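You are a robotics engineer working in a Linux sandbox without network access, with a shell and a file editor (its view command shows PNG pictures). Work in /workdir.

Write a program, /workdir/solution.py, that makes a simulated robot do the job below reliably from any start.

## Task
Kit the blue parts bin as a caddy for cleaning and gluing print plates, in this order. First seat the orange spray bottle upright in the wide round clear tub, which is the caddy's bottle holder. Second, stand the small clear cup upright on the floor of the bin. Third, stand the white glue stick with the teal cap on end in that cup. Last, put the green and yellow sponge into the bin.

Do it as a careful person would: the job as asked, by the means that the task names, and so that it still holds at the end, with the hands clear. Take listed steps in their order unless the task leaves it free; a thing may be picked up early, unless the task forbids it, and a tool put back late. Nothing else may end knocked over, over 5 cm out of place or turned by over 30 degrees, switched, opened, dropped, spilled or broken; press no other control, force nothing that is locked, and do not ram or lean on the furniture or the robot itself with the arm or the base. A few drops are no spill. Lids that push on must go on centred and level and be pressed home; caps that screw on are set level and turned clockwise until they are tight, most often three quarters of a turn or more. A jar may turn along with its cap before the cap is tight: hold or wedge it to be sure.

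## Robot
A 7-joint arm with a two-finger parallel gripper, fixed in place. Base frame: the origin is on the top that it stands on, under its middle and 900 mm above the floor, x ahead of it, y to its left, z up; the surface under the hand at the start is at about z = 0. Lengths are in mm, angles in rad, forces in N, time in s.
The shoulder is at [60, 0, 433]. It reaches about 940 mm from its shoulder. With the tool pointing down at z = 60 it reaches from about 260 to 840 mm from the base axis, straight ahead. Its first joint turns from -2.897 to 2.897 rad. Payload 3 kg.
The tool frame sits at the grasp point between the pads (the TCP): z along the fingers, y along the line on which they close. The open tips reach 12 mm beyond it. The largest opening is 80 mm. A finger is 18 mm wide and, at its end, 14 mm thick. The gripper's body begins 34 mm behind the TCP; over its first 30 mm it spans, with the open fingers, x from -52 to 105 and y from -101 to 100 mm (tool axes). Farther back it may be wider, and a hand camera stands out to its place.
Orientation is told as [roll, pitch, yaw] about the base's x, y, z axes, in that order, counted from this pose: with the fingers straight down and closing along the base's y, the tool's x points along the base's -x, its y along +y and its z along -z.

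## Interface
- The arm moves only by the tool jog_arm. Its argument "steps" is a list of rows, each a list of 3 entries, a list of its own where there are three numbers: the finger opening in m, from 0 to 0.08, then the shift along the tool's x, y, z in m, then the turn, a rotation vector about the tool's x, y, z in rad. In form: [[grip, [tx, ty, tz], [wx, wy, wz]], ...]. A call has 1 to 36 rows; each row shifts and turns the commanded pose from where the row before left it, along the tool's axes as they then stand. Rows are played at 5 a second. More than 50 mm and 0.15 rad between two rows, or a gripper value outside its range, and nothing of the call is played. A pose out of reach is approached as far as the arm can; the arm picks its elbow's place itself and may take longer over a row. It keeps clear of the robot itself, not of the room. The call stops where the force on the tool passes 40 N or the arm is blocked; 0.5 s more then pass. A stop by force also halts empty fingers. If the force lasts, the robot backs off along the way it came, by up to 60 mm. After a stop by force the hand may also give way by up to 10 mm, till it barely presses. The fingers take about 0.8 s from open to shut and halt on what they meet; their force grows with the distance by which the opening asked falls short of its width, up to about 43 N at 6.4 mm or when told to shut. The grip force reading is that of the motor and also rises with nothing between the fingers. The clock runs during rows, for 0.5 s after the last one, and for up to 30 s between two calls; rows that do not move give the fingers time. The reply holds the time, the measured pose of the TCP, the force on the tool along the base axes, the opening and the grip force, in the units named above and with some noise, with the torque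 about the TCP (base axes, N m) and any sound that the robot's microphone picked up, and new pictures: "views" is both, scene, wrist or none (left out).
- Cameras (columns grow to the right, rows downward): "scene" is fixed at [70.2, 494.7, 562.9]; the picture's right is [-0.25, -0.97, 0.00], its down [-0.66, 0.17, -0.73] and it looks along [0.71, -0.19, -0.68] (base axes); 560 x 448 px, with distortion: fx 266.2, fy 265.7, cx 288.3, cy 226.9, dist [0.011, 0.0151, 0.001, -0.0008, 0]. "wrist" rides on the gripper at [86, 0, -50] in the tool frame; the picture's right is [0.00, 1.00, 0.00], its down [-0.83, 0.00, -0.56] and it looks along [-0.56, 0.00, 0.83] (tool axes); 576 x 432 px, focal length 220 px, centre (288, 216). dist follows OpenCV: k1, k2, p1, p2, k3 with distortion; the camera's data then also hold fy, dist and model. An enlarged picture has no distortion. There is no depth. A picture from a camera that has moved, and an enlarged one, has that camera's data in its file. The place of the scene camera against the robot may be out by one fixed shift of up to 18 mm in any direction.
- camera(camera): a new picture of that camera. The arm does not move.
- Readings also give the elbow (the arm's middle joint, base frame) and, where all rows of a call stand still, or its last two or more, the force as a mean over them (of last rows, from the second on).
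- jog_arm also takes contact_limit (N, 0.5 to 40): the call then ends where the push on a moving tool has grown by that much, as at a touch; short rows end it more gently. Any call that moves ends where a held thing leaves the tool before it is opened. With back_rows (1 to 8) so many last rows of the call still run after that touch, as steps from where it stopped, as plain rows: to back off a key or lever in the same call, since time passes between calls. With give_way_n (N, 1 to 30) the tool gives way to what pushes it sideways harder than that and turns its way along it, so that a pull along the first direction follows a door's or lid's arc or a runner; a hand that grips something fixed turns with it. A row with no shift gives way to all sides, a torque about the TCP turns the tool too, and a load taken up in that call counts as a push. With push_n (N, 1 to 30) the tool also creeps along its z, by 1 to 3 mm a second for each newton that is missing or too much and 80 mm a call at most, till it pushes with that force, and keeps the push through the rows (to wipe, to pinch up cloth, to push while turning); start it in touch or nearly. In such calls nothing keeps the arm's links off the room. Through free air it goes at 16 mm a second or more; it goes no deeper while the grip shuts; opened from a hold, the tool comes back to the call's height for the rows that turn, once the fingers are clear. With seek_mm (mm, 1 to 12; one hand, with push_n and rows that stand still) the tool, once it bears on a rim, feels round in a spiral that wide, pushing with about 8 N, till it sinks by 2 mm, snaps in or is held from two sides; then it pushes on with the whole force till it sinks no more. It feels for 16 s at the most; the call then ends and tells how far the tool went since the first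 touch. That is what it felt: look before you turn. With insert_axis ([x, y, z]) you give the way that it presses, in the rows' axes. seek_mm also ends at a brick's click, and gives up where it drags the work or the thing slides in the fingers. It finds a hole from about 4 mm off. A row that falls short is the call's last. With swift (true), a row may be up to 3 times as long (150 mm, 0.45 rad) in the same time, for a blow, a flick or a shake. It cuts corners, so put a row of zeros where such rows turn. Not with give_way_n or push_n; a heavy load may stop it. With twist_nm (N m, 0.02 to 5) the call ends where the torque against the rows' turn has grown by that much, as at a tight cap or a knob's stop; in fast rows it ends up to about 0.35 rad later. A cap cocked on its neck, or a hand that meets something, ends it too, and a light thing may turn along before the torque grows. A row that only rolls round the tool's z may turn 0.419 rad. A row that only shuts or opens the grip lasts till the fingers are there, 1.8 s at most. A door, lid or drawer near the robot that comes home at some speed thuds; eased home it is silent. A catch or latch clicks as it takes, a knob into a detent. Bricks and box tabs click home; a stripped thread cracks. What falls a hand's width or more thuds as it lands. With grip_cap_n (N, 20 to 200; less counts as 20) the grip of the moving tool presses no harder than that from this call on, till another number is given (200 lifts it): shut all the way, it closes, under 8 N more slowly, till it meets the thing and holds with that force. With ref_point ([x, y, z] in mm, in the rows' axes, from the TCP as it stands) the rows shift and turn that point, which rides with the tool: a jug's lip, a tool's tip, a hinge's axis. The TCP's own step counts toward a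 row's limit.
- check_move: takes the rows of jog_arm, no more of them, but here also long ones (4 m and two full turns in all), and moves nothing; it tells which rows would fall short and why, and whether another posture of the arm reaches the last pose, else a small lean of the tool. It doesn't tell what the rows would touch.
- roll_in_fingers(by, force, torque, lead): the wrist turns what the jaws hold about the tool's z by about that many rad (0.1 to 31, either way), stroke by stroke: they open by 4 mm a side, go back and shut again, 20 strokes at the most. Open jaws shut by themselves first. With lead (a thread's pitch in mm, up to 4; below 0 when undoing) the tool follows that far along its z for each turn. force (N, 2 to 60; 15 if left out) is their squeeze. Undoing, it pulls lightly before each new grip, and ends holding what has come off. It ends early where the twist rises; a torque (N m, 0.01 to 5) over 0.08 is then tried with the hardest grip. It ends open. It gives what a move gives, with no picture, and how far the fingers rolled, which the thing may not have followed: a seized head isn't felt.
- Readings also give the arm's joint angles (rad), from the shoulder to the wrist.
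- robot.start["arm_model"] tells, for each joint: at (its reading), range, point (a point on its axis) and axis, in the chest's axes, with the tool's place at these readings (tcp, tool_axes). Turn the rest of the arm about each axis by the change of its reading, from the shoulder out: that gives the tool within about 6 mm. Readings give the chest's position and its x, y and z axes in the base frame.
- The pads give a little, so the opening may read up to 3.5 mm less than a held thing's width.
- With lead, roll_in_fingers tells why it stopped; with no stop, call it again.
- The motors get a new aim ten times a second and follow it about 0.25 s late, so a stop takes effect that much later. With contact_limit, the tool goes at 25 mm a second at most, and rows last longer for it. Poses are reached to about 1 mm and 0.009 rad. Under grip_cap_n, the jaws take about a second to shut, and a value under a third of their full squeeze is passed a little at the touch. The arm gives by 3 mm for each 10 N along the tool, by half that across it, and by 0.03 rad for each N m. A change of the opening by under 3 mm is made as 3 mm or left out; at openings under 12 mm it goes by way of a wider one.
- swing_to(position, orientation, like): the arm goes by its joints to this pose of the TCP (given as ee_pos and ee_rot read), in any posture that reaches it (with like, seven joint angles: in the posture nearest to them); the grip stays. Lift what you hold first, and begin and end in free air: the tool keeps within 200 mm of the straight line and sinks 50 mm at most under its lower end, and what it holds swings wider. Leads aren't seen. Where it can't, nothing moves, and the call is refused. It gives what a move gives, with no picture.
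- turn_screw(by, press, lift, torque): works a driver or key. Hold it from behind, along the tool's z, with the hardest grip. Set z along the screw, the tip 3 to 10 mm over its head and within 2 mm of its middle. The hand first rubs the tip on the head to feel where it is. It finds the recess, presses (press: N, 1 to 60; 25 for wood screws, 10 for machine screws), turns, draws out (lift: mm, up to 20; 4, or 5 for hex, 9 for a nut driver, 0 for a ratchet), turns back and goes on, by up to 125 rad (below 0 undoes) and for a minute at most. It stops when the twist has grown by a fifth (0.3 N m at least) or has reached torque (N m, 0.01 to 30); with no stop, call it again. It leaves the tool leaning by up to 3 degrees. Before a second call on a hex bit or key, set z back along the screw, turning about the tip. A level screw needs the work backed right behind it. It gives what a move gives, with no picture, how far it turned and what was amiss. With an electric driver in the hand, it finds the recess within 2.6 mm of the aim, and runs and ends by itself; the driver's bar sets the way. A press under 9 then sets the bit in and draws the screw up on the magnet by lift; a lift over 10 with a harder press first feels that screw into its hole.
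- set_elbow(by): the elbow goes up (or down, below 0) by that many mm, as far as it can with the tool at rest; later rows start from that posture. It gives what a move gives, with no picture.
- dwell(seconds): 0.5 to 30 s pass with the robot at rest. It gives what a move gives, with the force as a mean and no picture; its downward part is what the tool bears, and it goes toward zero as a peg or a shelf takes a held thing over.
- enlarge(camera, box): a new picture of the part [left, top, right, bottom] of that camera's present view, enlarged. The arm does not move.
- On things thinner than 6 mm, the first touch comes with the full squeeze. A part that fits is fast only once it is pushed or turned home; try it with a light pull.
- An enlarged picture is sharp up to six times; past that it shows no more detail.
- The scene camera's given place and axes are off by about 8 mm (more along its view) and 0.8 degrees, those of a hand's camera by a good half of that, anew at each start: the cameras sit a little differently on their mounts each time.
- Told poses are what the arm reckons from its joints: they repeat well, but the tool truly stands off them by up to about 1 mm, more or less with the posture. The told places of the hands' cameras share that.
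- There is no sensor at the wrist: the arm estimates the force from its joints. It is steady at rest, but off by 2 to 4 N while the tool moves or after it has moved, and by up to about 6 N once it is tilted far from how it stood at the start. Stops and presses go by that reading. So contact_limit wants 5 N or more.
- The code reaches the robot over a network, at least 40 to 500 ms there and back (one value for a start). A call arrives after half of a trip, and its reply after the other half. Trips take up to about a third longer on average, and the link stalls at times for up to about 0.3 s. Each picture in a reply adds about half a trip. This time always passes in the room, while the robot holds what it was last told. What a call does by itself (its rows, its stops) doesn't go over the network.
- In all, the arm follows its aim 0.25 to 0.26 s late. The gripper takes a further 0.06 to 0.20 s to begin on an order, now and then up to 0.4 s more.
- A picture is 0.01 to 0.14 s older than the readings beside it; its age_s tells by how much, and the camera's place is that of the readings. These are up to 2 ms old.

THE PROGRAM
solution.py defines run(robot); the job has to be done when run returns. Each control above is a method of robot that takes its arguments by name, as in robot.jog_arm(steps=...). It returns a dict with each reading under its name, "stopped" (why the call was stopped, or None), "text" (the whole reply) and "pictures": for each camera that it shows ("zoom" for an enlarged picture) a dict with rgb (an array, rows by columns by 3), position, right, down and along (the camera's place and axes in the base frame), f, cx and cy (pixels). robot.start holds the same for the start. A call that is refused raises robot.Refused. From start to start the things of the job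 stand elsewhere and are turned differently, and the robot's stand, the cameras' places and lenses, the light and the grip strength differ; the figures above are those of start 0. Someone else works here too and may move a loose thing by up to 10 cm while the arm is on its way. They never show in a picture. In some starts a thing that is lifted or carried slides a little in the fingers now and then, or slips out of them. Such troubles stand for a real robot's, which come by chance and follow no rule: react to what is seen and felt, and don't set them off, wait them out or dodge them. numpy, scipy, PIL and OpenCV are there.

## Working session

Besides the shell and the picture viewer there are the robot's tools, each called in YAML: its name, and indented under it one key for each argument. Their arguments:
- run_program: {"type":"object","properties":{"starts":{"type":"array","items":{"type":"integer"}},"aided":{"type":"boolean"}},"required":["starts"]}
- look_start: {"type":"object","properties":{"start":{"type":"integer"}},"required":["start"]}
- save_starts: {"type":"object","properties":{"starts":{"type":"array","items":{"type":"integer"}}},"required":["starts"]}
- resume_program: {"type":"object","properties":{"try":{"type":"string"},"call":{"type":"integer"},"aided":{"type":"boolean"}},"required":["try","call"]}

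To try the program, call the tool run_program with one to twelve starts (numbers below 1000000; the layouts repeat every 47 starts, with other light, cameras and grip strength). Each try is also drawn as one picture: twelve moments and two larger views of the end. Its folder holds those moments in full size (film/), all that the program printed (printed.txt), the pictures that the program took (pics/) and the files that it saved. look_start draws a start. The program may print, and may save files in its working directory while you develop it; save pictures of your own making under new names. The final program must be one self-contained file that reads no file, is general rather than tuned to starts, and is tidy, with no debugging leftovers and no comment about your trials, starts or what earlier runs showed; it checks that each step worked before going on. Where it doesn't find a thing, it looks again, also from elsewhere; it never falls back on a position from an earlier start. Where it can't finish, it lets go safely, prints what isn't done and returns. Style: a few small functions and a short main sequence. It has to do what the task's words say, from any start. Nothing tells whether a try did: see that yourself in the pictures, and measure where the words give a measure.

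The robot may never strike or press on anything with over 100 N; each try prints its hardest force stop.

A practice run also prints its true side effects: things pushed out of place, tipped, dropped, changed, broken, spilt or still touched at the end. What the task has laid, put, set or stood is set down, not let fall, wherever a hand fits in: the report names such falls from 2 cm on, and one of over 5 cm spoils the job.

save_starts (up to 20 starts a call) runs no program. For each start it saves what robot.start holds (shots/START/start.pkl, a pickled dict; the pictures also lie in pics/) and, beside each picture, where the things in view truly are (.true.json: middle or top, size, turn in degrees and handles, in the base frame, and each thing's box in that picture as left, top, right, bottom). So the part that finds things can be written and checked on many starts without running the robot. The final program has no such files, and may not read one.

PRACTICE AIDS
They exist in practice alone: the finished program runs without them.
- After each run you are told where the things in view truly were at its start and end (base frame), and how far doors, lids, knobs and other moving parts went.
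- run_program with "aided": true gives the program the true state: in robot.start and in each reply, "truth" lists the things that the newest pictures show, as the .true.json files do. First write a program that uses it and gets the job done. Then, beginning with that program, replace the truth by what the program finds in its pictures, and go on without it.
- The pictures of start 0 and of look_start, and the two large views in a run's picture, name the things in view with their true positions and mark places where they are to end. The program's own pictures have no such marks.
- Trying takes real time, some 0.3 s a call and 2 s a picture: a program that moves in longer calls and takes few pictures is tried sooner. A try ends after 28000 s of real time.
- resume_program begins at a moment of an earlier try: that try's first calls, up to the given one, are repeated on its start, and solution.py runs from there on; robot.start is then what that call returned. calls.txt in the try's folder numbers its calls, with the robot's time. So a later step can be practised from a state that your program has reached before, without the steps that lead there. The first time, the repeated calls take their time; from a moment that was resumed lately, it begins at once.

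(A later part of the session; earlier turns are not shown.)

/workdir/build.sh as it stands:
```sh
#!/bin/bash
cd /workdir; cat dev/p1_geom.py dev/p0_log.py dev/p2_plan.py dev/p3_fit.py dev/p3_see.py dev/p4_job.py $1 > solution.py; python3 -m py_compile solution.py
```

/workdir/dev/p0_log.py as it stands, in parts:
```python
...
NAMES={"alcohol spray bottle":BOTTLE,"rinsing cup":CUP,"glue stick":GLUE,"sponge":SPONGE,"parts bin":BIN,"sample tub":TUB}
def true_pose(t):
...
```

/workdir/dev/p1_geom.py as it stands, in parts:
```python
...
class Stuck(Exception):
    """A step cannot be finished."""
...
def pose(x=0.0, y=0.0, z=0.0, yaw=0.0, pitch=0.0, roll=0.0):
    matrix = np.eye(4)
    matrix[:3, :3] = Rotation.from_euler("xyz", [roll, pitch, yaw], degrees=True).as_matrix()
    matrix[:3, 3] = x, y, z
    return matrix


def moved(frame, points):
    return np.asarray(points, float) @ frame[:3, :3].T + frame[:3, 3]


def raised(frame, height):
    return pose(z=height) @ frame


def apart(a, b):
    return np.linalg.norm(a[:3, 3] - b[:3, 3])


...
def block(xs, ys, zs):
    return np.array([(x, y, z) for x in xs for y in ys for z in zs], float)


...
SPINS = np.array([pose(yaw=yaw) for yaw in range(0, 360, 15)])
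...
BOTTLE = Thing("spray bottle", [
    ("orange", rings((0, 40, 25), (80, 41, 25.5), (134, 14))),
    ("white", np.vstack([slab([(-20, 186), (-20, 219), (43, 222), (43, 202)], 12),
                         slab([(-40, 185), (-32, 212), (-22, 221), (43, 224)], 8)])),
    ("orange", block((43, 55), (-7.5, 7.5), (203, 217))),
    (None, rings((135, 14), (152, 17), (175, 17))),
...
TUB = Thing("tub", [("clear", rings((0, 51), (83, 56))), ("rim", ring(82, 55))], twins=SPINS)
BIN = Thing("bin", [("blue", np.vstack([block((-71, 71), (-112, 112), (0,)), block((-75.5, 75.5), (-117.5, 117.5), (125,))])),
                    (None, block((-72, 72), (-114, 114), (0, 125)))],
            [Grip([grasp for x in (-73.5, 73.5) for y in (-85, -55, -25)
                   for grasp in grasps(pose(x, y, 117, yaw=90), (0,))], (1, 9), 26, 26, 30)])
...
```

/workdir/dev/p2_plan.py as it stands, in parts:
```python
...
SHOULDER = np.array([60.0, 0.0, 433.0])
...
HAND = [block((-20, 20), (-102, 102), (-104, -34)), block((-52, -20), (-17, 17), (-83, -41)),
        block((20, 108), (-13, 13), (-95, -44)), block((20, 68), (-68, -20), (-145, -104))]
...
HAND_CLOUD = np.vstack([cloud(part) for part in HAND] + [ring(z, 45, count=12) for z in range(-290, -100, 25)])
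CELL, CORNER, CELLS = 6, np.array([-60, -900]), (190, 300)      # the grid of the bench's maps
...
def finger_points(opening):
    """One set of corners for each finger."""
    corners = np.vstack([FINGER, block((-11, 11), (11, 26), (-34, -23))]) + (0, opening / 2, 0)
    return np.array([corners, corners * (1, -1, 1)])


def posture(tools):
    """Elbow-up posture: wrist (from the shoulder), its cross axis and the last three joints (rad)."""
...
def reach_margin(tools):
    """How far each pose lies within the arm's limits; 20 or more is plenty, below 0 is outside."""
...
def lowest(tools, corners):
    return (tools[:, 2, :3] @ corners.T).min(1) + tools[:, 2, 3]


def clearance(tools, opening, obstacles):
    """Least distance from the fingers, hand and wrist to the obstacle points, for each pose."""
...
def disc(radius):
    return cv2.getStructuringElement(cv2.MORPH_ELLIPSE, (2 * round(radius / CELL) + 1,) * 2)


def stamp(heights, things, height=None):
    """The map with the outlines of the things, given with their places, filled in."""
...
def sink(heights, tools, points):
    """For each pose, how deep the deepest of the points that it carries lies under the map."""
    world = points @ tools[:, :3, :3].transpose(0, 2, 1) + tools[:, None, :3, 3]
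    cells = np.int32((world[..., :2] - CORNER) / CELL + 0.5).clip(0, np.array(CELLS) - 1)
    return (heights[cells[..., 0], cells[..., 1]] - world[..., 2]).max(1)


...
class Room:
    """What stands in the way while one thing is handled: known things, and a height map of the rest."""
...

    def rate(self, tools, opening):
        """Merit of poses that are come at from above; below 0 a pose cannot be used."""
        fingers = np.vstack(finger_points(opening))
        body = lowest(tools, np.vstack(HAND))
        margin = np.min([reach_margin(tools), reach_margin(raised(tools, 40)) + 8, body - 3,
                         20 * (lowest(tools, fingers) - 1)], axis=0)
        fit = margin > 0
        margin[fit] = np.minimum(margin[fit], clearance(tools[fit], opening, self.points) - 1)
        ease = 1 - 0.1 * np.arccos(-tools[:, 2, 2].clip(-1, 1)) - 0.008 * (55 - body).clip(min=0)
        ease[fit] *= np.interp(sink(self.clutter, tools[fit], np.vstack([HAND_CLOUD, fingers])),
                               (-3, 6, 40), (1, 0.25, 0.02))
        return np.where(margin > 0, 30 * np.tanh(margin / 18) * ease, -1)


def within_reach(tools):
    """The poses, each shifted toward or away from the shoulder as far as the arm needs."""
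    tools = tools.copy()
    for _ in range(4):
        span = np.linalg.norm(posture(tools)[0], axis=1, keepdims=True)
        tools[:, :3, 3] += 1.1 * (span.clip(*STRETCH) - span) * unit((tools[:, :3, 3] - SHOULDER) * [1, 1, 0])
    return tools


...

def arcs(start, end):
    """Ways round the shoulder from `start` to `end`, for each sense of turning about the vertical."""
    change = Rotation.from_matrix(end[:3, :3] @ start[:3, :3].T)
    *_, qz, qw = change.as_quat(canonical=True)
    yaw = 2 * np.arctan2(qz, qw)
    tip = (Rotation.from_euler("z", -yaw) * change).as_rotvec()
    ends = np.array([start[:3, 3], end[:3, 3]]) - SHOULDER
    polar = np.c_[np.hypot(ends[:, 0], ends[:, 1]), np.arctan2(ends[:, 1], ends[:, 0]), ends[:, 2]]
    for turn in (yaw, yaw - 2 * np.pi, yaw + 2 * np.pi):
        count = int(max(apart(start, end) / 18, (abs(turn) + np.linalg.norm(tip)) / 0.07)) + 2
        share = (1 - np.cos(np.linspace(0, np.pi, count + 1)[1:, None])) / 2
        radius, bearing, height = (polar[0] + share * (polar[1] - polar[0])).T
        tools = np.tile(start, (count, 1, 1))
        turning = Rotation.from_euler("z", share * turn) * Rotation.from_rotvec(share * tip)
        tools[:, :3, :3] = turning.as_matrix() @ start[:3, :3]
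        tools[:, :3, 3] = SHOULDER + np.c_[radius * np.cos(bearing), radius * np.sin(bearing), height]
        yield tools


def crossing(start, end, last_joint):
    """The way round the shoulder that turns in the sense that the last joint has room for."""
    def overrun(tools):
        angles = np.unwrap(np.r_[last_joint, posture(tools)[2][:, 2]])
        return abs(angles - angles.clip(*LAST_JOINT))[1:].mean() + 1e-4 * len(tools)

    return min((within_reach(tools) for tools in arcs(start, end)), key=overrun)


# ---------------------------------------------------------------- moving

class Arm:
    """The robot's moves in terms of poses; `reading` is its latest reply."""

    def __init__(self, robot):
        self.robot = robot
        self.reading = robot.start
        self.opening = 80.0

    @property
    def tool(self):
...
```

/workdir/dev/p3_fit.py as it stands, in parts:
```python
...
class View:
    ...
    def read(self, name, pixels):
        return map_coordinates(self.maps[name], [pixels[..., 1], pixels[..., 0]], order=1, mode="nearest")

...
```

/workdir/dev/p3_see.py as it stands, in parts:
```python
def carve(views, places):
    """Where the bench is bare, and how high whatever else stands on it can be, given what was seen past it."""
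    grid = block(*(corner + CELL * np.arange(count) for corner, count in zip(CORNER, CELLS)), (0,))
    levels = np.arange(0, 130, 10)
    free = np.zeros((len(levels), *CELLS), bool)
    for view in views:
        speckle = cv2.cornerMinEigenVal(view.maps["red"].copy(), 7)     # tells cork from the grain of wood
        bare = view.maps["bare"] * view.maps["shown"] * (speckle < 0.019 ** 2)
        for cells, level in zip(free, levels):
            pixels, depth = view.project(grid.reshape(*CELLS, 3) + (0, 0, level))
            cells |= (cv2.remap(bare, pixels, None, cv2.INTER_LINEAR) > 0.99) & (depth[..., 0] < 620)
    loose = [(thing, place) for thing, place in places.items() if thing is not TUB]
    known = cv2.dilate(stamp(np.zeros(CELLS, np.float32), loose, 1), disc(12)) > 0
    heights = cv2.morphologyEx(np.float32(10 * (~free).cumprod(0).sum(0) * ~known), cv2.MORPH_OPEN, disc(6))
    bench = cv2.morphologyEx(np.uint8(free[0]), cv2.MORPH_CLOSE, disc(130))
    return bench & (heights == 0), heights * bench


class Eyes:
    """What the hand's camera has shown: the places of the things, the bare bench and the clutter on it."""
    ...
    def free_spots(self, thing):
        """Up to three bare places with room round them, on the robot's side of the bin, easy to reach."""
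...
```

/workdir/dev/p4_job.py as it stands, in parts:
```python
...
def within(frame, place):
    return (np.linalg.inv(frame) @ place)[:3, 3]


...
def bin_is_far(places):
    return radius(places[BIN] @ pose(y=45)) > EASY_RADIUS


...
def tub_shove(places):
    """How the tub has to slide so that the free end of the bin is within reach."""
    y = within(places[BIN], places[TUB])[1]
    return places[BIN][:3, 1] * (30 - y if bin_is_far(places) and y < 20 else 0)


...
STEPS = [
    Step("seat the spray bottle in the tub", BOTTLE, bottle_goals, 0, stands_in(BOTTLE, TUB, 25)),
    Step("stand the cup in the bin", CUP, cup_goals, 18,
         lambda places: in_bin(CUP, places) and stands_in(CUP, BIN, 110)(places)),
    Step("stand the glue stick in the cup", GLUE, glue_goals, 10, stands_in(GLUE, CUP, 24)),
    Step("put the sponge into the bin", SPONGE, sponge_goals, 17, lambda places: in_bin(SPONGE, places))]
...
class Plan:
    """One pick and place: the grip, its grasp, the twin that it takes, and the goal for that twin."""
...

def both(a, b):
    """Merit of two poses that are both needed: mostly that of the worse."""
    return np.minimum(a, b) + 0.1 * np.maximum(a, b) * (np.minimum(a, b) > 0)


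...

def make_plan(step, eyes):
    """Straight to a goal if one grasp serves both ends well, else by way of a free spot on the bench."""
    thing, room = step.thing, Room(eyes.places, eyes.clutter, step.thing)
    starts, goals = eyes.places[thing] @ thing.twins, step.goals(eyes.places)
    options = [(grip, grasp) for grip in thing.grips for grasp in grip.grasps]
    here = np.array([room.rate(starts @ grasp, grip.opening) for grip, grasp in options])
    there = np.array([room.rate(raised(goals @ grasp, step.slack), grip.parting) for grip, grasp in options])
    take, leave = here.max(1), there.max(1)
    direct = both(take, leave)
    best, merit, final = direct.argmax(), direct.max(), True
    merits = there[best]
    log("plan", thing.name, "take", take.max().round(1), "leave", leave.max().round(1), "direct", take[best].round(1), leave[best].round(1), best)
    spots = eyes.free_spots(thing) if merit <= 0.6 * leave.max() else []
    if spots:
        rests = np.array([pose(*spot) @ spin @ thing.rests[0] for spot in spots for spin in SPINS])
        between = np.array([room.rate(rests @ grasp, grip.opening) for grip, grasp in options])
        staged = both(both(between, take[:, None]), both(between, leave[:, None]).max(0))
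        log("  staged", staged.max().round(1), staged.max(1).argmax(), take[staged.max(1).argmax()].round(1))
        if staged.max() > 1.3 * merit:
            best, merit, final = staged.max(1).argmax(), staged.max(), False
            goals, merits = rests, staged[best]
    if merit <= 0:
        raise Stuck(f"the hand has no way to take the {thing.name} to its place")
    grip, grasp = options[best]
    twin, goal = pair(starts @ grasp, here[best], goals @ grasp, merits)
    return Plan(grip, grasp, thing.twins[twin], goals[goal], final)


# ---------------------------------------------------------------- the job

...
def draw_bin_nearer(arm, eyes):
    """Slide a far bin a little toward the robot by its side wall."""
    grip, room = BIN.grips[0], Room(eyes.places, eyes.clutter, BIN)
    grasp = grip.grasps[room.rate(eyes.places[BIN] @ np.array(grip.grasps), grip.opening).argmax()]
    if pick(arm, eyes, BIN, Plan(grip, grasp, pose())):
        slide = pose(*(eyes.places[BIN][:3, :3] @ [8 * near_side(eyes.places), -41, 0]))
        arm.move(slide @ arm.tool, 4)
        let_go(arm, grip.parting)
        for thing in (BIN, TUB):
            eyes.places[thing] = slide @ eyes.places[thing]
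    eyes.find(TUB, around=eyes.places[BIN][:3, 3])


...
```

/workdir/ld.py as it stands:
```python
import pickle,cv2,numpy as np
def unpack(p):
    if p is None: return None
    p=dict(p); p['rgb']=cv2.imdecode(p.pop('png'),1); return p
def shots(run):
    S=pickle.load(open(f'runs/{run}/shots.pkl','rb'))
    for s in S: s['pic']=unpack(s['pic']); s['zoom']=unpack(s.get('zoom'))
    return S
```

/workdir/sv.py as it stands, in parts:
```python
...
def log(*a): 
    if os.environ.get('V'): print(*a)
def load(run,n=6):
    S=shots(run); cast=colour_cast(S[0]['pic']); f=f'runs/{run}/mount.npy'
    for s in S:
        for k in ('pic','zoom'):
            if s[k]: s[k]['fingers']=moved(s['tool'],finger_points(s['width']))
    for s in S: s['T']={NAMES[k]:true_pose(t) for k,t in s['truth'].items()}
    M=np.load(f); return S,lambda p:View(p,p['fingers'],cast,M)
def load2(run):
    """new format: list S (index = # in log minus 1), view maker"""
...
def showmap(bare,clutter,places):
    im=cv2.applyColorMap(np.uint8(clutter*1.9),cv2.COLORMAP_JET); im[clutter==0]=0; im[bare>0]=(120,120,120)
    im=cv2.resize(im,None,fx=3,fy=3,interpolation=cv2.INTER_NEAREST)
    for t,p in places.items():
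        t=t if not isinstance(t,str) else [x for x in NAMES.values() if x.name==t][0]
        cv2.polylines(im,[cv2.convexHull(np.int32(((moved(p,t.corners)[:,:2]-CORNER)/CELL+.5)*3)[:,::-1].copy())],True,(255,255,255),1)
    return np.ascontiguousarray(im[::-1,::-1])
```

View /workdir/m.png

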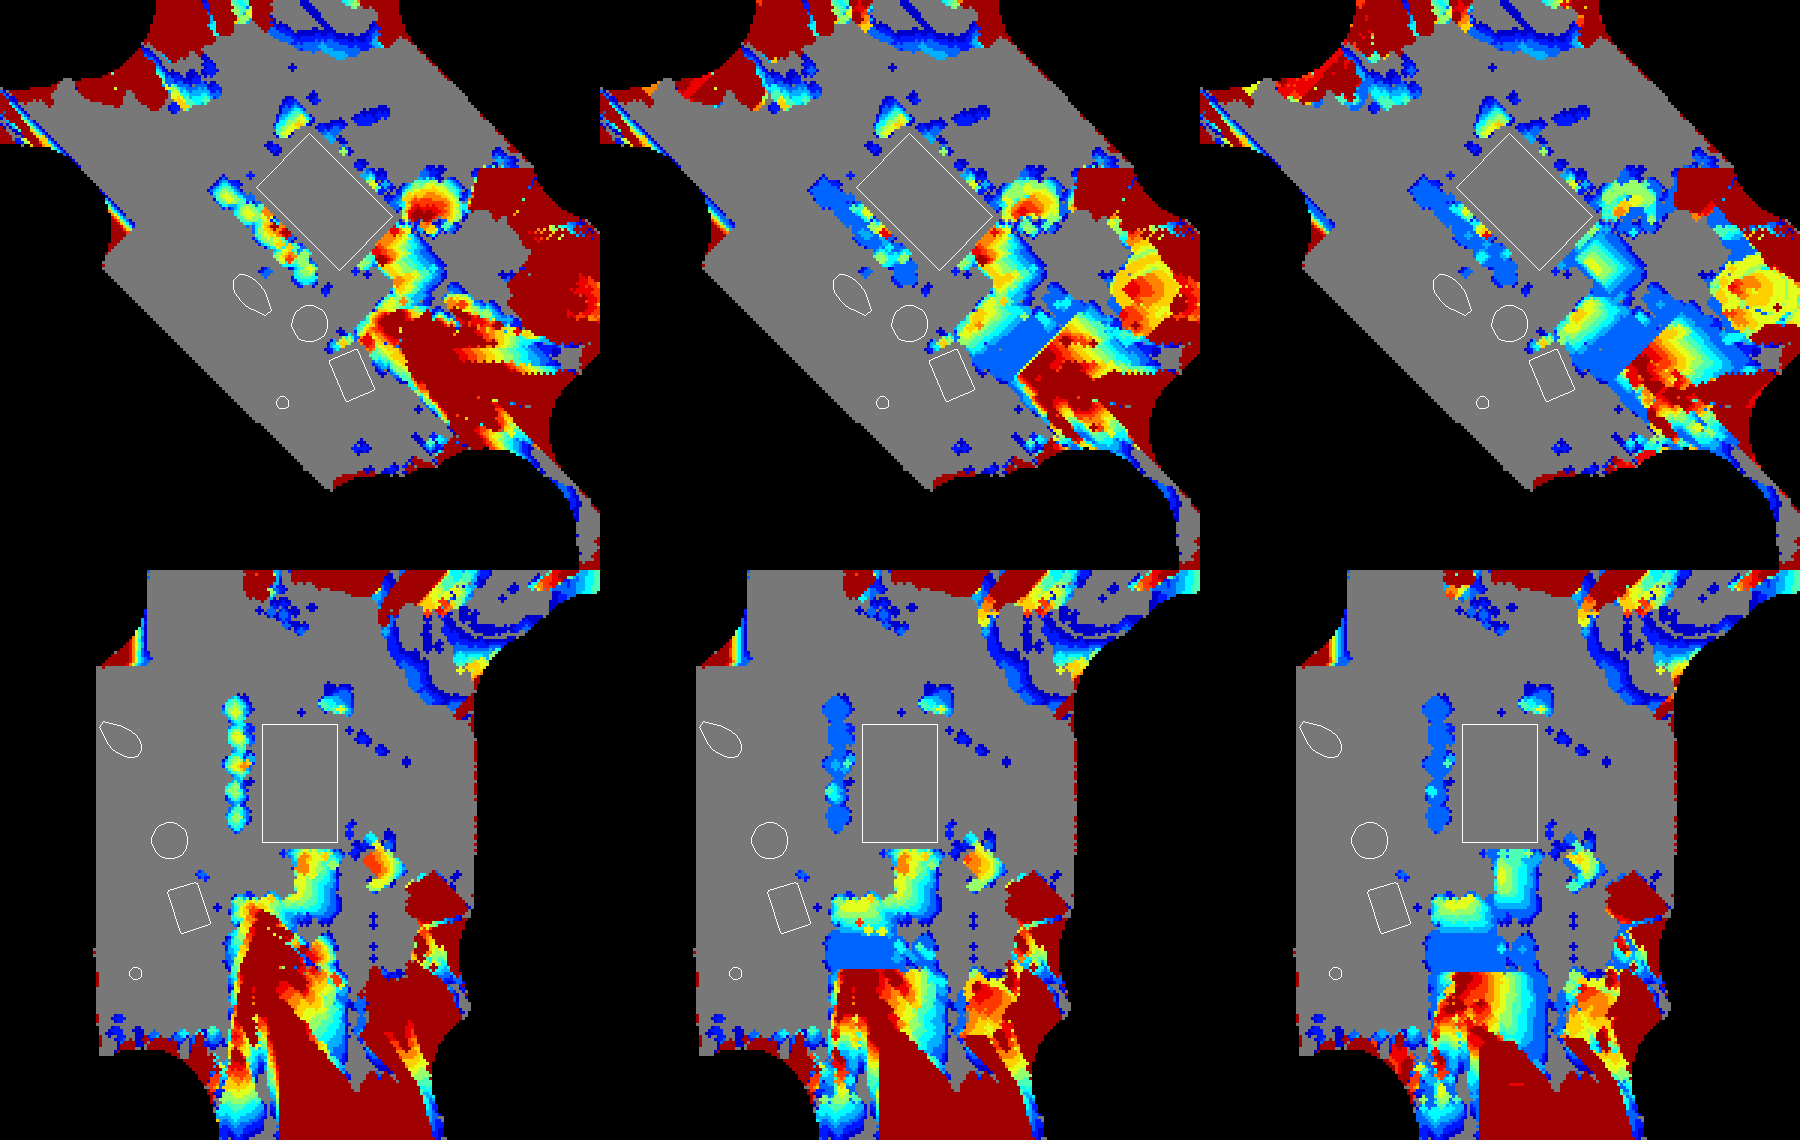

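```bash
cd /workdir && cat > t14.py <<'E'
from sv import *
rows=[]
for run in sys.argv[1:]:
    S,V=load2(run)
    b,h,P=[s for s in S if s['tag']=='maps'][0]['data']
    h=np.float32(h)
    sl=np.s_[:,300:] if run.endswith('14') else np.s_[:,:600]
    ims=[showmap(b,h,P)[sl]]+[showmap(b,np.minimum(h,30+cv2.morphologyEx(h,cv2.MORPH_TOPHAT,disc(r))).clip(max=80),P)[sl] for r in (24,36)]
    rows.append(np.hstack(ims))
cv2.imwrite('m.png',np.vstack(rows))
E
python3 t14.py 012_start22 012_start14
```

```text
(no output)
```

View /workdir/m.png

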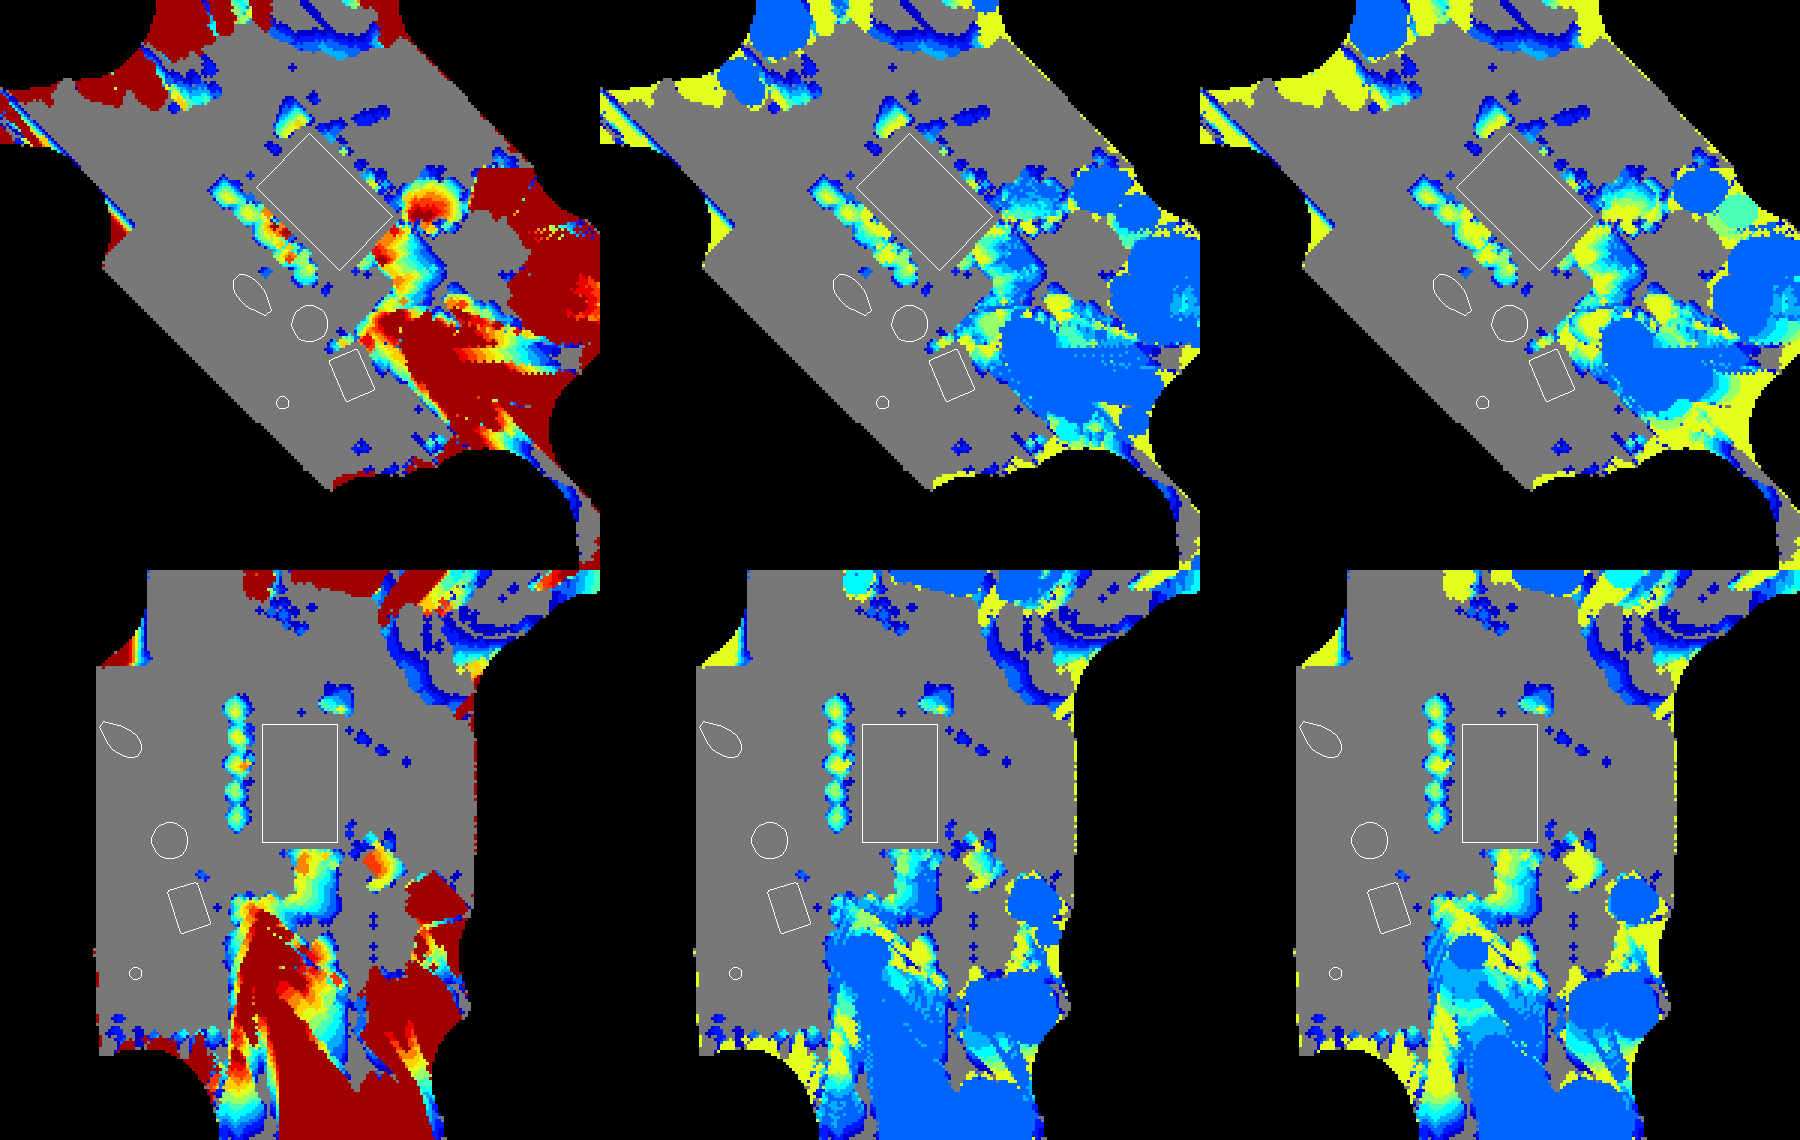

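```bash
cd /workdir && for r in 012_start14 012_start22; do echo $r; grep -E "contact_limit|elbow" runs/$r/log.txt | head -70 | sed -E 's/ r=\[[^]]*\]//; s/ F=.* q=/ q=/; s/TEXT.*//; s/STOP.*//' | cut -c1-140 | grep -E "contact" ; done; cat t3.py | head -30; ls *.py
```

```text
012_start14
   jog 5 {'contact_limit': 9} t=137.2 p=[733.0, 50.5, 200.3] q=[-0.09, 0.69, 0.19, 1.7, -0.17, 0.77, -0.78]
   jog 6 {'contact_limit': 8} t=152.8 p=[595.4, -300.6, 207.8] q=[-0.58, 0.51, 0.07, 1.97, -0.05, 0.66, -1.52]
   jog 5 {'contact_limit': 9} t=241.4 p=[543.8, -98.7, 76.5] q=[-0.39, 0.62, 0.13, 2.32, -0.37, 0.21, -1.05]
   jog 3 {'contact_limit': 8} t=256.5 p=[694.3, -295.3, 92.4] q=[-0.65, 0.98, 0.25, 1.49, -0.31, 0.7, -2.61]
   jog 5 {'contact_limit': 9} t=299.5 p=[267.6, 25.1, 86.9] q=[0.21, 0.38, -0.02, 2.82, -0.34, 0.55, 0.01]
   jog 6 {'contact_limit': 8} t=312.9 p=[618.1, -53.6, 87.0] q=[-0.03, 0.93, -0.06, 1.54, 0.01, 1.28, -0.08] 
   jog 5 {'contact_limit': 9} t=359.5 p=[618.2, -54.8, 87.3] q=[-0.29, 0.7, 0.16, 2.07, 0.15, 0.43, -2.0]
   jog 5 {'contact_limit': 8} t=372.8 p=[715.9, -275.0, 97.0] q=[-0.4, 0.96, -0.02, 1.49, 0.3, 0.64, -1.43]
   jog 5 {'contact_limit': 9} t=434.9 p=[428.4, -71.4, 22.7] q=[-0.18, 0.68, -0.01, 2.42, -0.44, 0.39, -3.21]
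   jog 6 {'contact_limit': 8} t=461.2 p=[623.1, -43.2, 75.3] q=[0.3, 1.36, -0.25, 1.0, -0.42, 1.84, -0.56]
   jog 5 {'contact_limit': 9} t=509.2 p=[600.9, -37.5, 86.7] q=[-0.01, 0.65, -0.05, 2.17, 0.07, 0.32, -2.5]
   jog 3 {'contact_limit': 8} t=524.3 p=[680.7, -322.5, 103.0] q=[-0.4, 0.94, -0.09, 1.52, 0.12, 0.69, -2.9]
012_start22
   jog 5 {'contact_limit': 9} t=134.5 p=[490.6, 395.2, 200.4] q=[0.55, 0.47, 0.19, 2.09, -0.16, 0.6, 0.12]
   jog 6 {'contact_limit': 8} t=150.6 p=[633.0, 209.7, 208.0] q=[0.42, 0.5, -0.07, 1.99, 0.05, 0.66, 1.35] 
   jog 5 {'contact_limit': 9} t=234.1 p=[406.8, 290.4, 76.6] q=[0.26, 0.61, 0.29, 2.4, -0.84, 0.22, -2.28]
   jog 3 {'contact_limit': 8} t=250.5 p=[707.7, 285.7, 93.5] q=[0.15, 1.02, 0.32, 1.44, -0.41, 0.75, -2.77]
   jog 5 {'contact_limit': 9} t=292.6 p=[271.1, 330.7, 87.0] q=[1.08, 0.48, -0.01, 2.65, 0.33, 0.01, 0.9]
   jog 6 {'contact_limit': 8} t=299.5 p=[270.9, 330.1, 99.4] q=[1.1, 0.43, -0.03, 2.67, 0.33, 0.04, 0.91] 
   jog 5 {'contact_limit': 9} t=337.5 p=[272.4, 328.9, 86.8] q=[1.13, 0.48, -0.02, 2.64, 0.48, 0.02, -3.47]
   jog 6 {'contact_limit': 8} t=355.4 p=[699.5, 315.4, 93.9] q=[0.63, 1.01, -0.21, 1.42, 0.26, 0.74, -2.82]
   jog 5 {'contact_limit': 9} t=414.2 p=[355.3, 204.9, 24.1] q=[0.71, 0.71, -0.1, 2.34, 0.29, 0.64, -3.21]
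from sv import *
import json
np.set_printoptions(suppress=True,precision=0,linewidth=200)
im=np.full((1300,1000,3),255,np.uint8)
P=lambda p:(int(p[0]+600),int(400-p[1]))
for k in range(47):
    T={}
    for f in glob.glob(f'shots/{k}/pics/*.true.json'):
        d=json.load(open(f)); d=d if isinstance(d,list) else d.get('things',d)
        for t in d:
            if 'centre' in t: T[t['name']]=t
    if 'parts bin' not in T: print(k,'no bin'); continue
    B=true_pose(T['parts bin']); I=np.linalg.inv(B)
    for n,t in T.items():
        p=moved(I,t['centre'])
        col={'alcohol spray bottle':(0,128,255),'rinsing cup':(128,128,128),'glue stick':(160,160,0),'sponge':(0,200,0)}.get(n)
        if col: cv2.circle(im,P(p),6,col,-1)
        elif k==0 or 1: cv2.circle(im,P(p),2,(0,0,200),-1)
    cv2.circle(im,P(moved(I,SHOULDER)),8,(0,0,0),1)
cv2.rectangle(im,P((-75,117)),P((75,-117)),(255,0,0),2)
for v in range(-600,500,100): cv2.putText(im,str(v),P((v,380)),0,.4,(0,0,0)); 
for v in range(-800,400,100): cv2.putText(im,str(v),P((-590,v)),0,.4,(0,0,0))
cv2.imwrite('v.png',im)
arr.py
cal.py
col.py
dump.py
feas.py
ld.py
meas.py
mont.py
offplan.py
slides.py
solution.py
sv.py
t1.py
t10.py
t11.py
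t12.py
t13.py
t14.py
t2.py
t3.py
t4.py
t5.py
t6.py
t7.py
t8.py
t9.py
```

```bash
cd /workdir && cat offplan.py | head -60; python3 - <<'E'
import json,glob
d=json.load(open(glob.glob('shots/22/pics/*scene*.true.json')[0])); d=d if isinstance(d,list) else d.get('things',d)
for t in d: print({k:v for k,v in t.items() if k!='box'})
E
```

```text
import json,pickle,time,sys
exec(open('solution.py').read())
def log(*a): print('   ',*a)
class R: pass
for s in map(int,sys.argv[1:]):
    r=R(); r.start=pickle.load(open(f'shots/{s}/start.pkl','rb'))
    r.start['truth']=[t for c in('scene','wrist') for t in json.load(open(f'shots/{s}/pics/000_{c}.true.json'))['things']]
    e=Eyes(Arm(r)); P=e.places; print(s); t0=time.time()
    if radius(P[BIN]@pose(y=45))>EASY_RADIUS:
        d=pose(*(P[BIN][:3,:3]@[-8,-41,0])); P[BIN]=d@P[BIN]; P[TUB]=d@P[TUB]
    try:
      for thing, goals, lift in ((BOTTLE, bottle_goals, 0), (CUP, cup_goals, 15), (GLUE, glue_goals, 6), (SPONGE, sponge_goals, 13)):
        for k in range(3):
            p=make_plan(thing,e,goals(P),lift); P[thing]=p.goal
            if p.final: break
        if thing is BOTTLE and radius(P[BIN]@pose(y=45))>EASY_RADIUS:
            d=pose(*(P[BIN][:3,1]*80)); P[TUB]=d@P[TUB]; P[BOTTLE]=d@P[BOTTLE]
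    except Stuck as w: print('STUCK',w)
    print('   time',round(time.time()-t0,1))
{'name': 'alcohol spray bottle', 'centre': [486.0, 391.0, 112.0], 'size': [99.0, 52.0, 225.0], 'yaw': 42.0, 'tilt': 0, 'foot_top_z': [0.0, 225.0]}
{'name': 'sample tub', 'centre': [636.0, 212.0, 45.0], 'size': [110.0, 110.0, 82.0], 'yaw': -135.0, 'tilt': 0, 'foot_top_z': [4.0, 86.0]}
{'name': 'rinsing cup', 'centre': [430.0, 277.0, 43.0], 'size': [72.0, 70.0, 85.0], 'yaw': -51.0, 'tilt': 0, 'foot_top_z': [0.0, 85.0]}
{'name': 'sample bin', 'top': [672.0, 247.0, 4.0], 'size': [136.0, 221.0], 'yaw': -45.0}
{'name': 'glue stick', 'centre': [272.0, 331.0, 49.0], 'size': [25.0, 24.0, 97.0], 'yaw': -8.0, 'tilt': 0, 'foot_top_z': [0.0, 97.0]}
{'name': 'sponge', 'centre': [327.0, 194.0, 16.0], 'corners': [[380.0, 184.0, 29.0], [356.0, 239.0, 3.0], [274.0, 203.0, 3.0], [298.0, 148.0, 17.0]], 'top_z': 32.0}
{'name': 'parts bin', 'centre': [672.0, 247.0, 63.0], 'size': [150.0, 235.0, 125.0], 'yaw': -45.0, 'tilt': 0, 'foot_top_z': [0.0, 125.0], 'handles': [[591.0, 167.0, 65.0]]}
{'name': 'small spray bottle trigger', 'centre': [464.0, 371.0, 180.0], 'handles': [[458.0, 366.0, 175.0]], 'moves': 'turns', 'axis': [0.66, -0.75, 0.0], 'pivot': [467.0, 373.0, 203.0], 'now': -0.0, 'shut_open': [0.0, 20.0]}
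{'name': 'chick figurine', 'centre': [532.0, 289.0, 20.0], 'size': [31.0, 38.0, 39.0], 'yaw': -105.0, 'tilt': 0, 'foot_top_z': [0.0, 39.0]}
{'name': 'fox figurine', 'centre': [564.0, 327.0, 25.0], 'size': [35.0, 41.0, 50.0], 'yaw': -145.0, 'tilt': 0, 'foot_top_z': [0.0, 50.0]}
{'name': 'sanding block', 'centre': [424.0, 113.0, 15.0], 'size': [110.0, 62.0, 30.0], 'yaw': -47.0, 'tilt': 0, 'foot_top_z': [0.0, 30.0]}
{'name': 'penguin figurine', 'centre': [607.0, 368.0, 27.0], 'size': [40.0, 34.0, 54.0], 'yaw': -115.0, 'tilt': 0, 'foot_top_z': [0.0, 54.0]}
{'name': 'printed box lid', 'centre': [552.0, 85.0, 11.0], 'size': [110.0, 80.0, 22.0], 'yaw': -135.0, 'tilt': 0, 'foot_top_z': [0.0, 22.0]}
{'name': 'gnome figurine', 'centre': [648.0, 405.0, 37.0], 'size': [34.0, 31.0, 74.0], 'yaw': -150.0, 'tilt': 0, 'foot_top_z': [0.0, 74.0]}
```

```bash
cd /workdir && cp -r dev dev_ctx3 && python3 - <<'E'
import re
def sub(f,a,b):
    s=open(f).read(); assert s.count(a)==1,(f,a,s.count(a)); open(f,'w').write(s.replace(a,b))
def between(f,a,b,new):
    s=open(f).read(); i=s.index(a); j=s.index(b,i); open(f,'w').write(s[:i]+new+s[j:])
f='dev/p2_plan.py'
between(f,'    def rate(self','def within_reach','''    def risk(self, tools, opening):
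        """For poses that are come at from above: 1 with room to spare, more as it gets tight, infinite without."""
        fingers = np.vstack(finger_points(opening))
        body = lowest(tools, np.vstack(HAND))
        margin = np.min([reach_margin(tools), reach_margin(raised(tools, 40)) + 8, body - 3,
                         20 * (lowest(tools, fingers) - 1)], axis=0)
        fit = margin > 0
        margin[fit] = np.minimum(margin[fit], clearance(tools[fit], opening, self.points) - 1)
        risk = 1 / np.tanh(margin.clip(min=0.01) / 18) + 0.15 * np.arccos(-tools[:, 2, 2].clip(-1, 1))
        risk += 0.012 * (55 - body).clip(min=0)
        for heights, worst in ((self.clutter, 5), (self.clutter.clip(max=28), 20)):     # the lower part is surely there
            depth = sink(heights, tools[fit], np.vstack([HAND_CLOUD, fingers]))
            risk[fit] += worst * np.interp(depth, (-3, 6, 40), (0, 0.4, 1))
        return np.where(margin > 0, risk, np.inf)


''')
between(f,'def arcs(','# ---------------------------------------------------------------- moving','''def crossing(start, end, last_joint):
    """The way round the shoulder from `start` to `end`, turning in the sense that the last joint has room for."""
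    ends = np.array([start[:3, 3], end[:3, 3]]) - SHOULDER
    polar = np.c_[np.hypot(ends[:, 0], ends[:, 1]), np.arctan2(ends[:, 1], ends[:, 0]), ends[:, 2]]
    change = Rotation.from_matrix(end[:3, :3] @ start[:3, :3].T)
    yaw = 2 * np.arctan2(*change.as_quat()[2:])
    tip = (Rotation.from_euler("z", -yaw) * change).as_rotvec()
    rough = polar[1, 1] - polar[0, 1] + last_joint - posture(end[None])[2][0, 2]
    yaw += 2 * np.pi * round((rough - yaw) / (2 * np.pi))
    count = int(max(apart(start, end) / 18, (abs(yaw) + np.linalg.norm(tip)) / 0.07)) + 2
    share = (1 - np.cos(np.linspace(0, np.pi, count + 1)[1:, None])) / 2
    reach, heading, height = (polar[0] + share * (polar[1] - polar[0])).T
    tools = np.tile(start, (count, 1, 1))
    turning = Rotation.from_euler("z", share * yaw) * Rotation.from_rotvec(share * tip)
    tools[:, :3, :3] = turning.as_matrix() @ start[:3, :3]
    tools[:, :3, 3] = SHOULDER + np.c_[reach * np.cos(heading), reach * np.sin(heading), height]
    return within_reach(tools)


''')
f='dev/p4_job.py'
between(f,'def both(','# ---------------------------------------------------------------- the job','''def make_plan(step, eyes):
    """Straight to a goal if one grasp serves both ends well, else by way of a free spot on the bench."""
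    thing, room = step.thing, Room(eyes.places, eyes.clutter, step.thing)
    starts, goals = eyes.places[thing] @ thing.twins, step.goals(eyes.places)
    options = [(grip, grasp) for grip in thing.grips for grasp in grip.grasps]
    here = np.array([room.risk(starts @ grasp, grip.opening) for grip, grasp in options])
    there = np.array([room.risk(raised(goals @ grasp, step.slack), grip.parting) for grip, grasp in options])
    take, leave = here.min(1, keepdims=True), there.min(1, keepdims=True)
    risks, final = take + there, True
    log("plan", thing.name, "take", take.min().round(1), "leave", leave.min().round(1), "direct", risks.min().round(1), risks.min(1).argmin())
    spots = eyes.free_spots(thing) if risks.min() > take.min() + leave.min() + 2 else []
    if spots:
        rests = np.array([pose(*spot) @ spin @ thing.rests[0] for spot in spots for spin in SPINS])
        between = np.array([room.risk(rests @ grasp, grip.opening) for grip, grasp in options])
        staged = take + between + (between + leave).min(0) + 1
        log("  staged", staged.min().round(1), staged.min(1).argmin(), take[staged.min(1).argmin()].round(1))
        if staged.min() < risks.min():
            risks, goals, final = staged, rests, False
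    if risks.min() == np.inf:
        raise Stuck(f"the hand has no way to take the {thing.name} to its place")
    best = risks.min(1).argmin()
    grip, grasp = options[best]
    turn = abs(posture(starts @ grasp)[2][:, 2:] - posture(goals @ grasp)[2][:, 2])
    twin, goal = divmod((here[best][:, None] + risks[best] + 0.06 * turn).argmin(), len(goals))
    return Plan(grip, grasp, thing.twins[twin], goals[goal], final)


''')
sub(f,"room.rate(eyes.places[BIN] @ np.array(grip.grasps), grip.opening).argmax()","room.risk(eyes.places[BIN] @ np.array(grip.grasps), grip.opening).argmin()")
sub('dev/p3_see.py',"levels = np.arange(0, 130, 10)","levels = np.arange(0, 80, 10)")
E
cat > offplan.py <<'E'
from sv import *
import json
S,V=load2('012_start22'); b0,h0,P0=[s for s in S if s['tag']=='maps'][0]['data']; B0=P0['bin']; h0=np.float32(h0).clip(max=80)
# remove start-22 specific speckles on the strip
G=block(*(c+CELL*np.arange(n) for c,n in zip(CORNER,CELLS)),(0,))
L=moved(np.linalg.inv(B0),G).reshape(*CELLS,3); h0[L[...,0]<-165]=0; b0=np.uint8((h0==0)&(L[...,0]>-400)&(L[...,1]<320)&(L[...,1]>-560)&(L[...,0]<250))
def layout(k):
    T={}
    for f in glob.glob(f'shots/{k}/pics/*.true.json'):
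        d=json.load(open(f)); d=d if isinstance(d,list) else d.get('things',d)
        for t in d:
            if 'centre' in t and t['name'] in NAMES: T[NAMES[t['name']]]=true_pose(t)
    B=T[BIN]; T[BIN]=B@pose(yaw=180*(within(B,pose(*SHOULDER))[1]>0))
    if TUB not in T: T[TUB]=T[BIN]@pose(0,-50,4)
    m=np.float32((moved(B0@np.linalg.inv(T[BIN]),G)[:,:2]-CORNER)/CELL).reshape(*CELLS,2)[...,::-1].copy()
    e=Eyes.__new__(Eyes); e.places=T; e.clutter=cv2.remap(h0,m,None,cv2.INTER_NEAREST); e.bare=cv2.remap(b0,m,None,cv2.INTER_NEAREST)
    e.clutter*=cv2.dilate(stamp(np.zeros(CELLS,np.float32),[(t,p) for t,p in T.items() if t is not TUB],1),disc(12))==0
    return e
def pathcheck(a,b):
    j0=posture(a[None])[2][0,2]; w=crossing(a,b,j0); w=raised(w,60); j=posture(w)[2]
    return reach_margin(w).min()
if __name__=='__main__':
  for k in map(int,sys.argv[1:]):
    e=layout(k); P=e.places; out=[]; t0=time.time()
    if bin_is_far(P):
        d=pose(*(P[BIN][:3,:3]@[-8,-41,0])); P[BIN]=d@P[BIN]; P[TUB]=d@P[TUB]; out.append('draw')
    try:
      for st in STEPS:
        th=st.thing
        if th not in P: out.append(th.name[:3]+' unseen'); P[th]=st.goals(P)[0]; continue
        for n in range(4):
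            sh=tub_shove(P); p=make_plan(st,e); room=Room(P,e.clutter,th); a=P[th]@p.twin@p.grasp; b=p.goal@p.grasp
            r=room.risk(a[None],p.grip.opening)[0], room.risk(raised(b,st.slack*p.final)[None],p.grip.parting)[0]
            lean=lambda t:np.degrees(np.arccos(-t[2,2].clip(-1,1)))
            pm=pathcheck(a,b)
            out.append(f"{th.name[:3] if n==0 else '>'} {r[0]:.1f}/{r[1]:.1f} L{lean(a):.0f}"+(f" !{pm:.0f}" if pm<-3 else ""))
            P[th]=p.goal
            if p.final:
                if th is BOTTLE: P[TUB]=pose(*sh)@P[TUB]
                break
    except Stuck as w: out.append('STUCK '+str(w))
    print(k,' '.join(out),f'[{time.time()-t0:.0f}s]',flush=True)
E
(python3 offplan.py $(seq 0 23) > o1.txt 2>&1 &  python3 offplan.py $(seq 24 46) > o2.txt 2>&1; wait); cat o1.txt o2.txt
```

```text
0 spr 1.1/1.0 L10 cup 1.1/3.1 L0 glu 1.0/3.2 L0 spo 17.9/1.8 L0 > 1.0/3.1 L0 [12s]
1 spr 1.0/1.0 L0 cup 1.0/3.1 L0 glu 1.7/3.6 L18 !-25 spo 6.2/1.8 L0 > 1.0/3.1 L0 [9s]
2 draw spr 1.1/1.1 L18 cup 1.0/3.1 L0 glu 1.1/3.3 L0 spo 1.0/1.8 L0 > 1.0/5.0 L0 [6s]
3 draw spr 1.0/1.0 L0 cup 1.0/3.1 L0 glu 1.3/3.6 L18 spo 17.4/1.6 L10 > 1.0/3.1 L0 [5s]
4 spr 1.1/1.1 L18 cup 1.0/3.1 L0 glu 3.6/3.6 L18 !-33 spo 5.1/1.2 L30 !-38 > 1.0/3.1 L0 [13s]
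5 spr 1.0/1.0 L0 cup 1.1/1.1 L35 > 1.0/4.2 L5 glu 1.7/5.8 L18 !-23 spo 1.6/1.6 L10 > 1.0/3.1 L0 [6s]
6 spr 1.1/1.1 L18 cup 1.0/3.1 L0 glu 1.6/3.6 L18 !-18 spo 17.8/1.5 L10 !-41 > 1.0/3.1 L0 [11s]
7 spr 1.0/1.0 L0 cup 1.0/3.1 L0 glu 1.2/3.5 L10 !-25 spo 17.9/1.8 L0 > 1.0/3.1 L0 [9s]
8 spr 1.0/1.0 L0 cup 1.0/3.1 L0 glu 1.0/3.4 L0 spo 6.5/1.8 L0 > 1.0/3.1 L0 [12s]
9 spr 1.0/1.0 L0 cup 1.0/3.1 L0 glu 1.1/3.3 L0 spo 4.5/1.8 L0 > 1.0/3.1 L0 [12s]
10 spr 1.1/1.1 L18 cup 1.0/3.1 L0 glu 1.1/3.5 L5 spo 2.4/1.8 L0 > 1.0/3.1 L0 [12s]
11 spr 1.0/1.0 L0 cup 1.3/1.1 L35 > 1.0/4.2 L5 glu 2.1/3.6 L18 spo 17.9/1.8 L0 > 1.0/3.1 L0 [6s]
12 spr 1.0/1.0 L0 cup 1.0/3.1 L0 glu 1.1/3.6 L18 spo 6.4/1.8 L0 > 1.0/3.1 L0 [11s]
13 spr 1.0/1.0 L0 cup 1.0/3.1 L0 glu 1.0/3.3 L0 spo 6.5/1.8 L0 > 1.0/3.1 L0 [12s]
14 spr 1.0/1.0 L0 cup 1.0/3.1 L0 glu 1.1/1.1 L26 > 1.0/3.4 L0 spo 1.2/1.5 L10 !-43 > 1.0/3.1 L0 [13s]
15 draw spr 1.0/1.0 L0 cup 1.2/1.1 L35 > 1.0/3.1 L0 glu 1.1/3.6 L18 spo 12.4/6.0 L30 !-35 > 1.0/3.1 L0 [7s]
16 spr 1.0/1.0 L5 cup 1.1/1.1 L18 > 1.0/4.3 L5 glu 1.1/3.6 L18 spo 6.5/1.8 L0 > 1.0/3.1 L0 [6s]
17 draw spr 1.0/1.0 L0 cup 1.4/1.1 L35 > 1.0/3.1 L0 glu 1.0/3.5 L10 spo 1.2/1.8 L0 > 1.0/3.1 L0 [7s]
18 spr 1.0/1.0 L0 cup 1.0/3.1 L0 glu 1.1/3.6 L18 spo 1.0/1.8 L0 > 1.0/3.1 L0 [9s]
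19 spr 1.0/1.0 L0 cup 1.0/3.1 L0 glu 1.0/3.4 L0 spo 6.5/1.8 L0 > 1.0/3.1 L0 [9s]
20 spr 1.0/1.0 L0 cup 1.0/4.3 L5 glu 1.1/3.6 L18 spo 18.0/1.8 L0 > 1.0/3.1 L0 [4s]
21 spr 1.0/1.0 L0 cup 1.5/1.1 L35 > 1.0/4.2 L5 glu 1.2/3.6 L18 spo 6.4/1.8 L0 > 1.0/3.1 L0 [6s]
22 spr 1.0/1.0 L0 cup 1.1/3.1 L0 glu 1.0/3.3 L0 spo 14.3/1.8 L0 > 1.0/3.1 L0 [12s]
23 spr 1.0/1.0 L0 cup 1.1/1.1 L18 > 1.0/3.1 L0 glu 1.0/3.3 L0 spo 4.5/1.8 L0 !-32 > 1.0/3.1 L0 [10s]
24 draw spr 1.0/1.0 L0 cup 1.7/1.1 L45 > 1.0/3.1 L0 glu 1.1/3.6 L18 spo 7.8/1.8 L0 > 1.0/3.1 L0 [7s]
25 spr 1.0/1.0 L0 cup 1.0/3.1 L0 glu 1.1/3.5 L5 spo 1.1/1.8 L0 > 1.0/3.1 L0 [12s]
26 spr 1.0/1.0 L0 cup 1.1/1.1 L18 > 1.0/3.1 L0 glu 1.0/3.4 L0 spo 6.5/1.8 L0 > 1.0/3.1 L0 [14s]
27 draw spr 1.1/1.1 L18 cup 1.0/3.1 L0 glu 1.1/3.5 L0 spo 11.0/6.0 L30 !-38 > 1.0/5.0 L0 [6s]
28 spr 1.1/1.1 L26 cup 1.0/3.1 L0 glu 1.0/3.3 L0 spo 1.0/1.8 L0 > 1.0/3.1 L0 [12s]
29 draw spr 1.1/1.1 L18 cup 1.0/3.1 L0 glu 1.1/3.5 L0 spo 18.1/1.8 L0 > 1.0/5.0 L0 [6s]
30 draw spr 7.4/1.2 L60 > 1.1/1.1 L18 cup 1.0/3.1 L0 glu 1.1/3.5 L5 !-4 spo 4.7/1.6 L10 > 1.0/5.0 L0 [7s]
31 spr 1.0/1.0 L0 cup 1.0/3.1 L0 glu 1.0/3.3 L0 spo 6.5/1.8 L0 > 1.0/3.1 L0 [12s]
32 spr 1.0/1.0 L0 cup 1.0/3.1 L0 glu 1.0/3.3 L0 spo 6.1/1.5 L10 !-41 > 1.0/3.1 L0 [11s]
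33 spr 1.1/1.1 L18 cup 1.1/3.1 L0 glu 1.0/3.4 L0 spo 1.1/1.8 L0 > 1.0/3.1 L0 [13s]
34 spr 1.0/1.0 L0 cup 1.1/3.1 L0 glu 1.0/3.4 L0 spo 1.0/1.8 L0 !-33 > 1.0/3.1 L0 [10s]
35 spr 1.0/1.0 L0 cup 2.2/1.1 L45 > 1.0/4.3 L5 glu 1.0/6.0 L10 spo 6.5/1.8 L0 > 1.0/3.1 L0 [6s]
36 spr 1.0/1.0 L0 cup 1.0/3.1 L0 glu 1.0/3.4 L0 spo 1.5/1.8 L0 !-41 > 1.0/3.1 L0 [10s]
37 spr 1.0/1.0 L0 cup 1.1/1.1 L26 > 1.0/3.1 L0 glu 1.1/1.1 L35 > 1.0/3.3 L0 spo 6.4/1.8 L0 > 1.0/3.1 L0 [11s]
38 spr 1.1/1.2 L35 cup 1.0/3.1 L0 glu 1.1/1.1 L26 > 1.0/3.4 L0 spo 1.1/1.8 L0 !-42 > 1.0/3.1 L0 [13s]
39 spr 1.0/1.0 L0 cup 1.0/3.1 L0 glu 1.0/3.4 L0 spo 1.1/1.8 L0 > 1.0/3.1 L0 [12s]
40 spr 1.0/1.0 L0 cup 1.0/3.1 L0 glu 1.0/3.3 L0 spo 6.5/1.8 L0 > 1.0/3.1 L0 [12s]
41 spr 1.0/1.0 L0 cup 1.1/1.1 L26 > 1.0/3.1 L0 glu 1.1/3.6 L18 spo 6.4/1.8 L0 > 1.0/3.1 L0 [10s]
42 spr 1.0/1.0 L0 cup 1.2/1.1 L35 > 1.1/3.1 L0 glu 1.0/3.4 L0 spo 3.7/1.8 L0 > 1.0/3.1 L0 [10s]
43 spr 1.0/1.0 L5 cup 1.0/3.1 L0 glu 1.1/3.3 L0 spo 6.5/1.8 L0 > 1.0/3.1 L0 [8s]
44 spr 1.0/1.0 L0 cup 1.0/3.1 L0 glu 1.0/3.3 L0 spo 6.5/1.8 L0 > 1.0/3.1 L0 [11s]
45 spr 1.0/1.0 L0 cup 1.0/3.1 L0 glu 1.0/3.4 L0 spo 1.1/1.5 L10 !-33 > 1.0/3.1 L0 [11s]
46 spr 1.0/1.0 L0 cup 1.0/3.1 L0 glu 1.0/3.4 L0 spo 4.7/1.8 L0 > 1.0/3.1 L0 [9s]
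```

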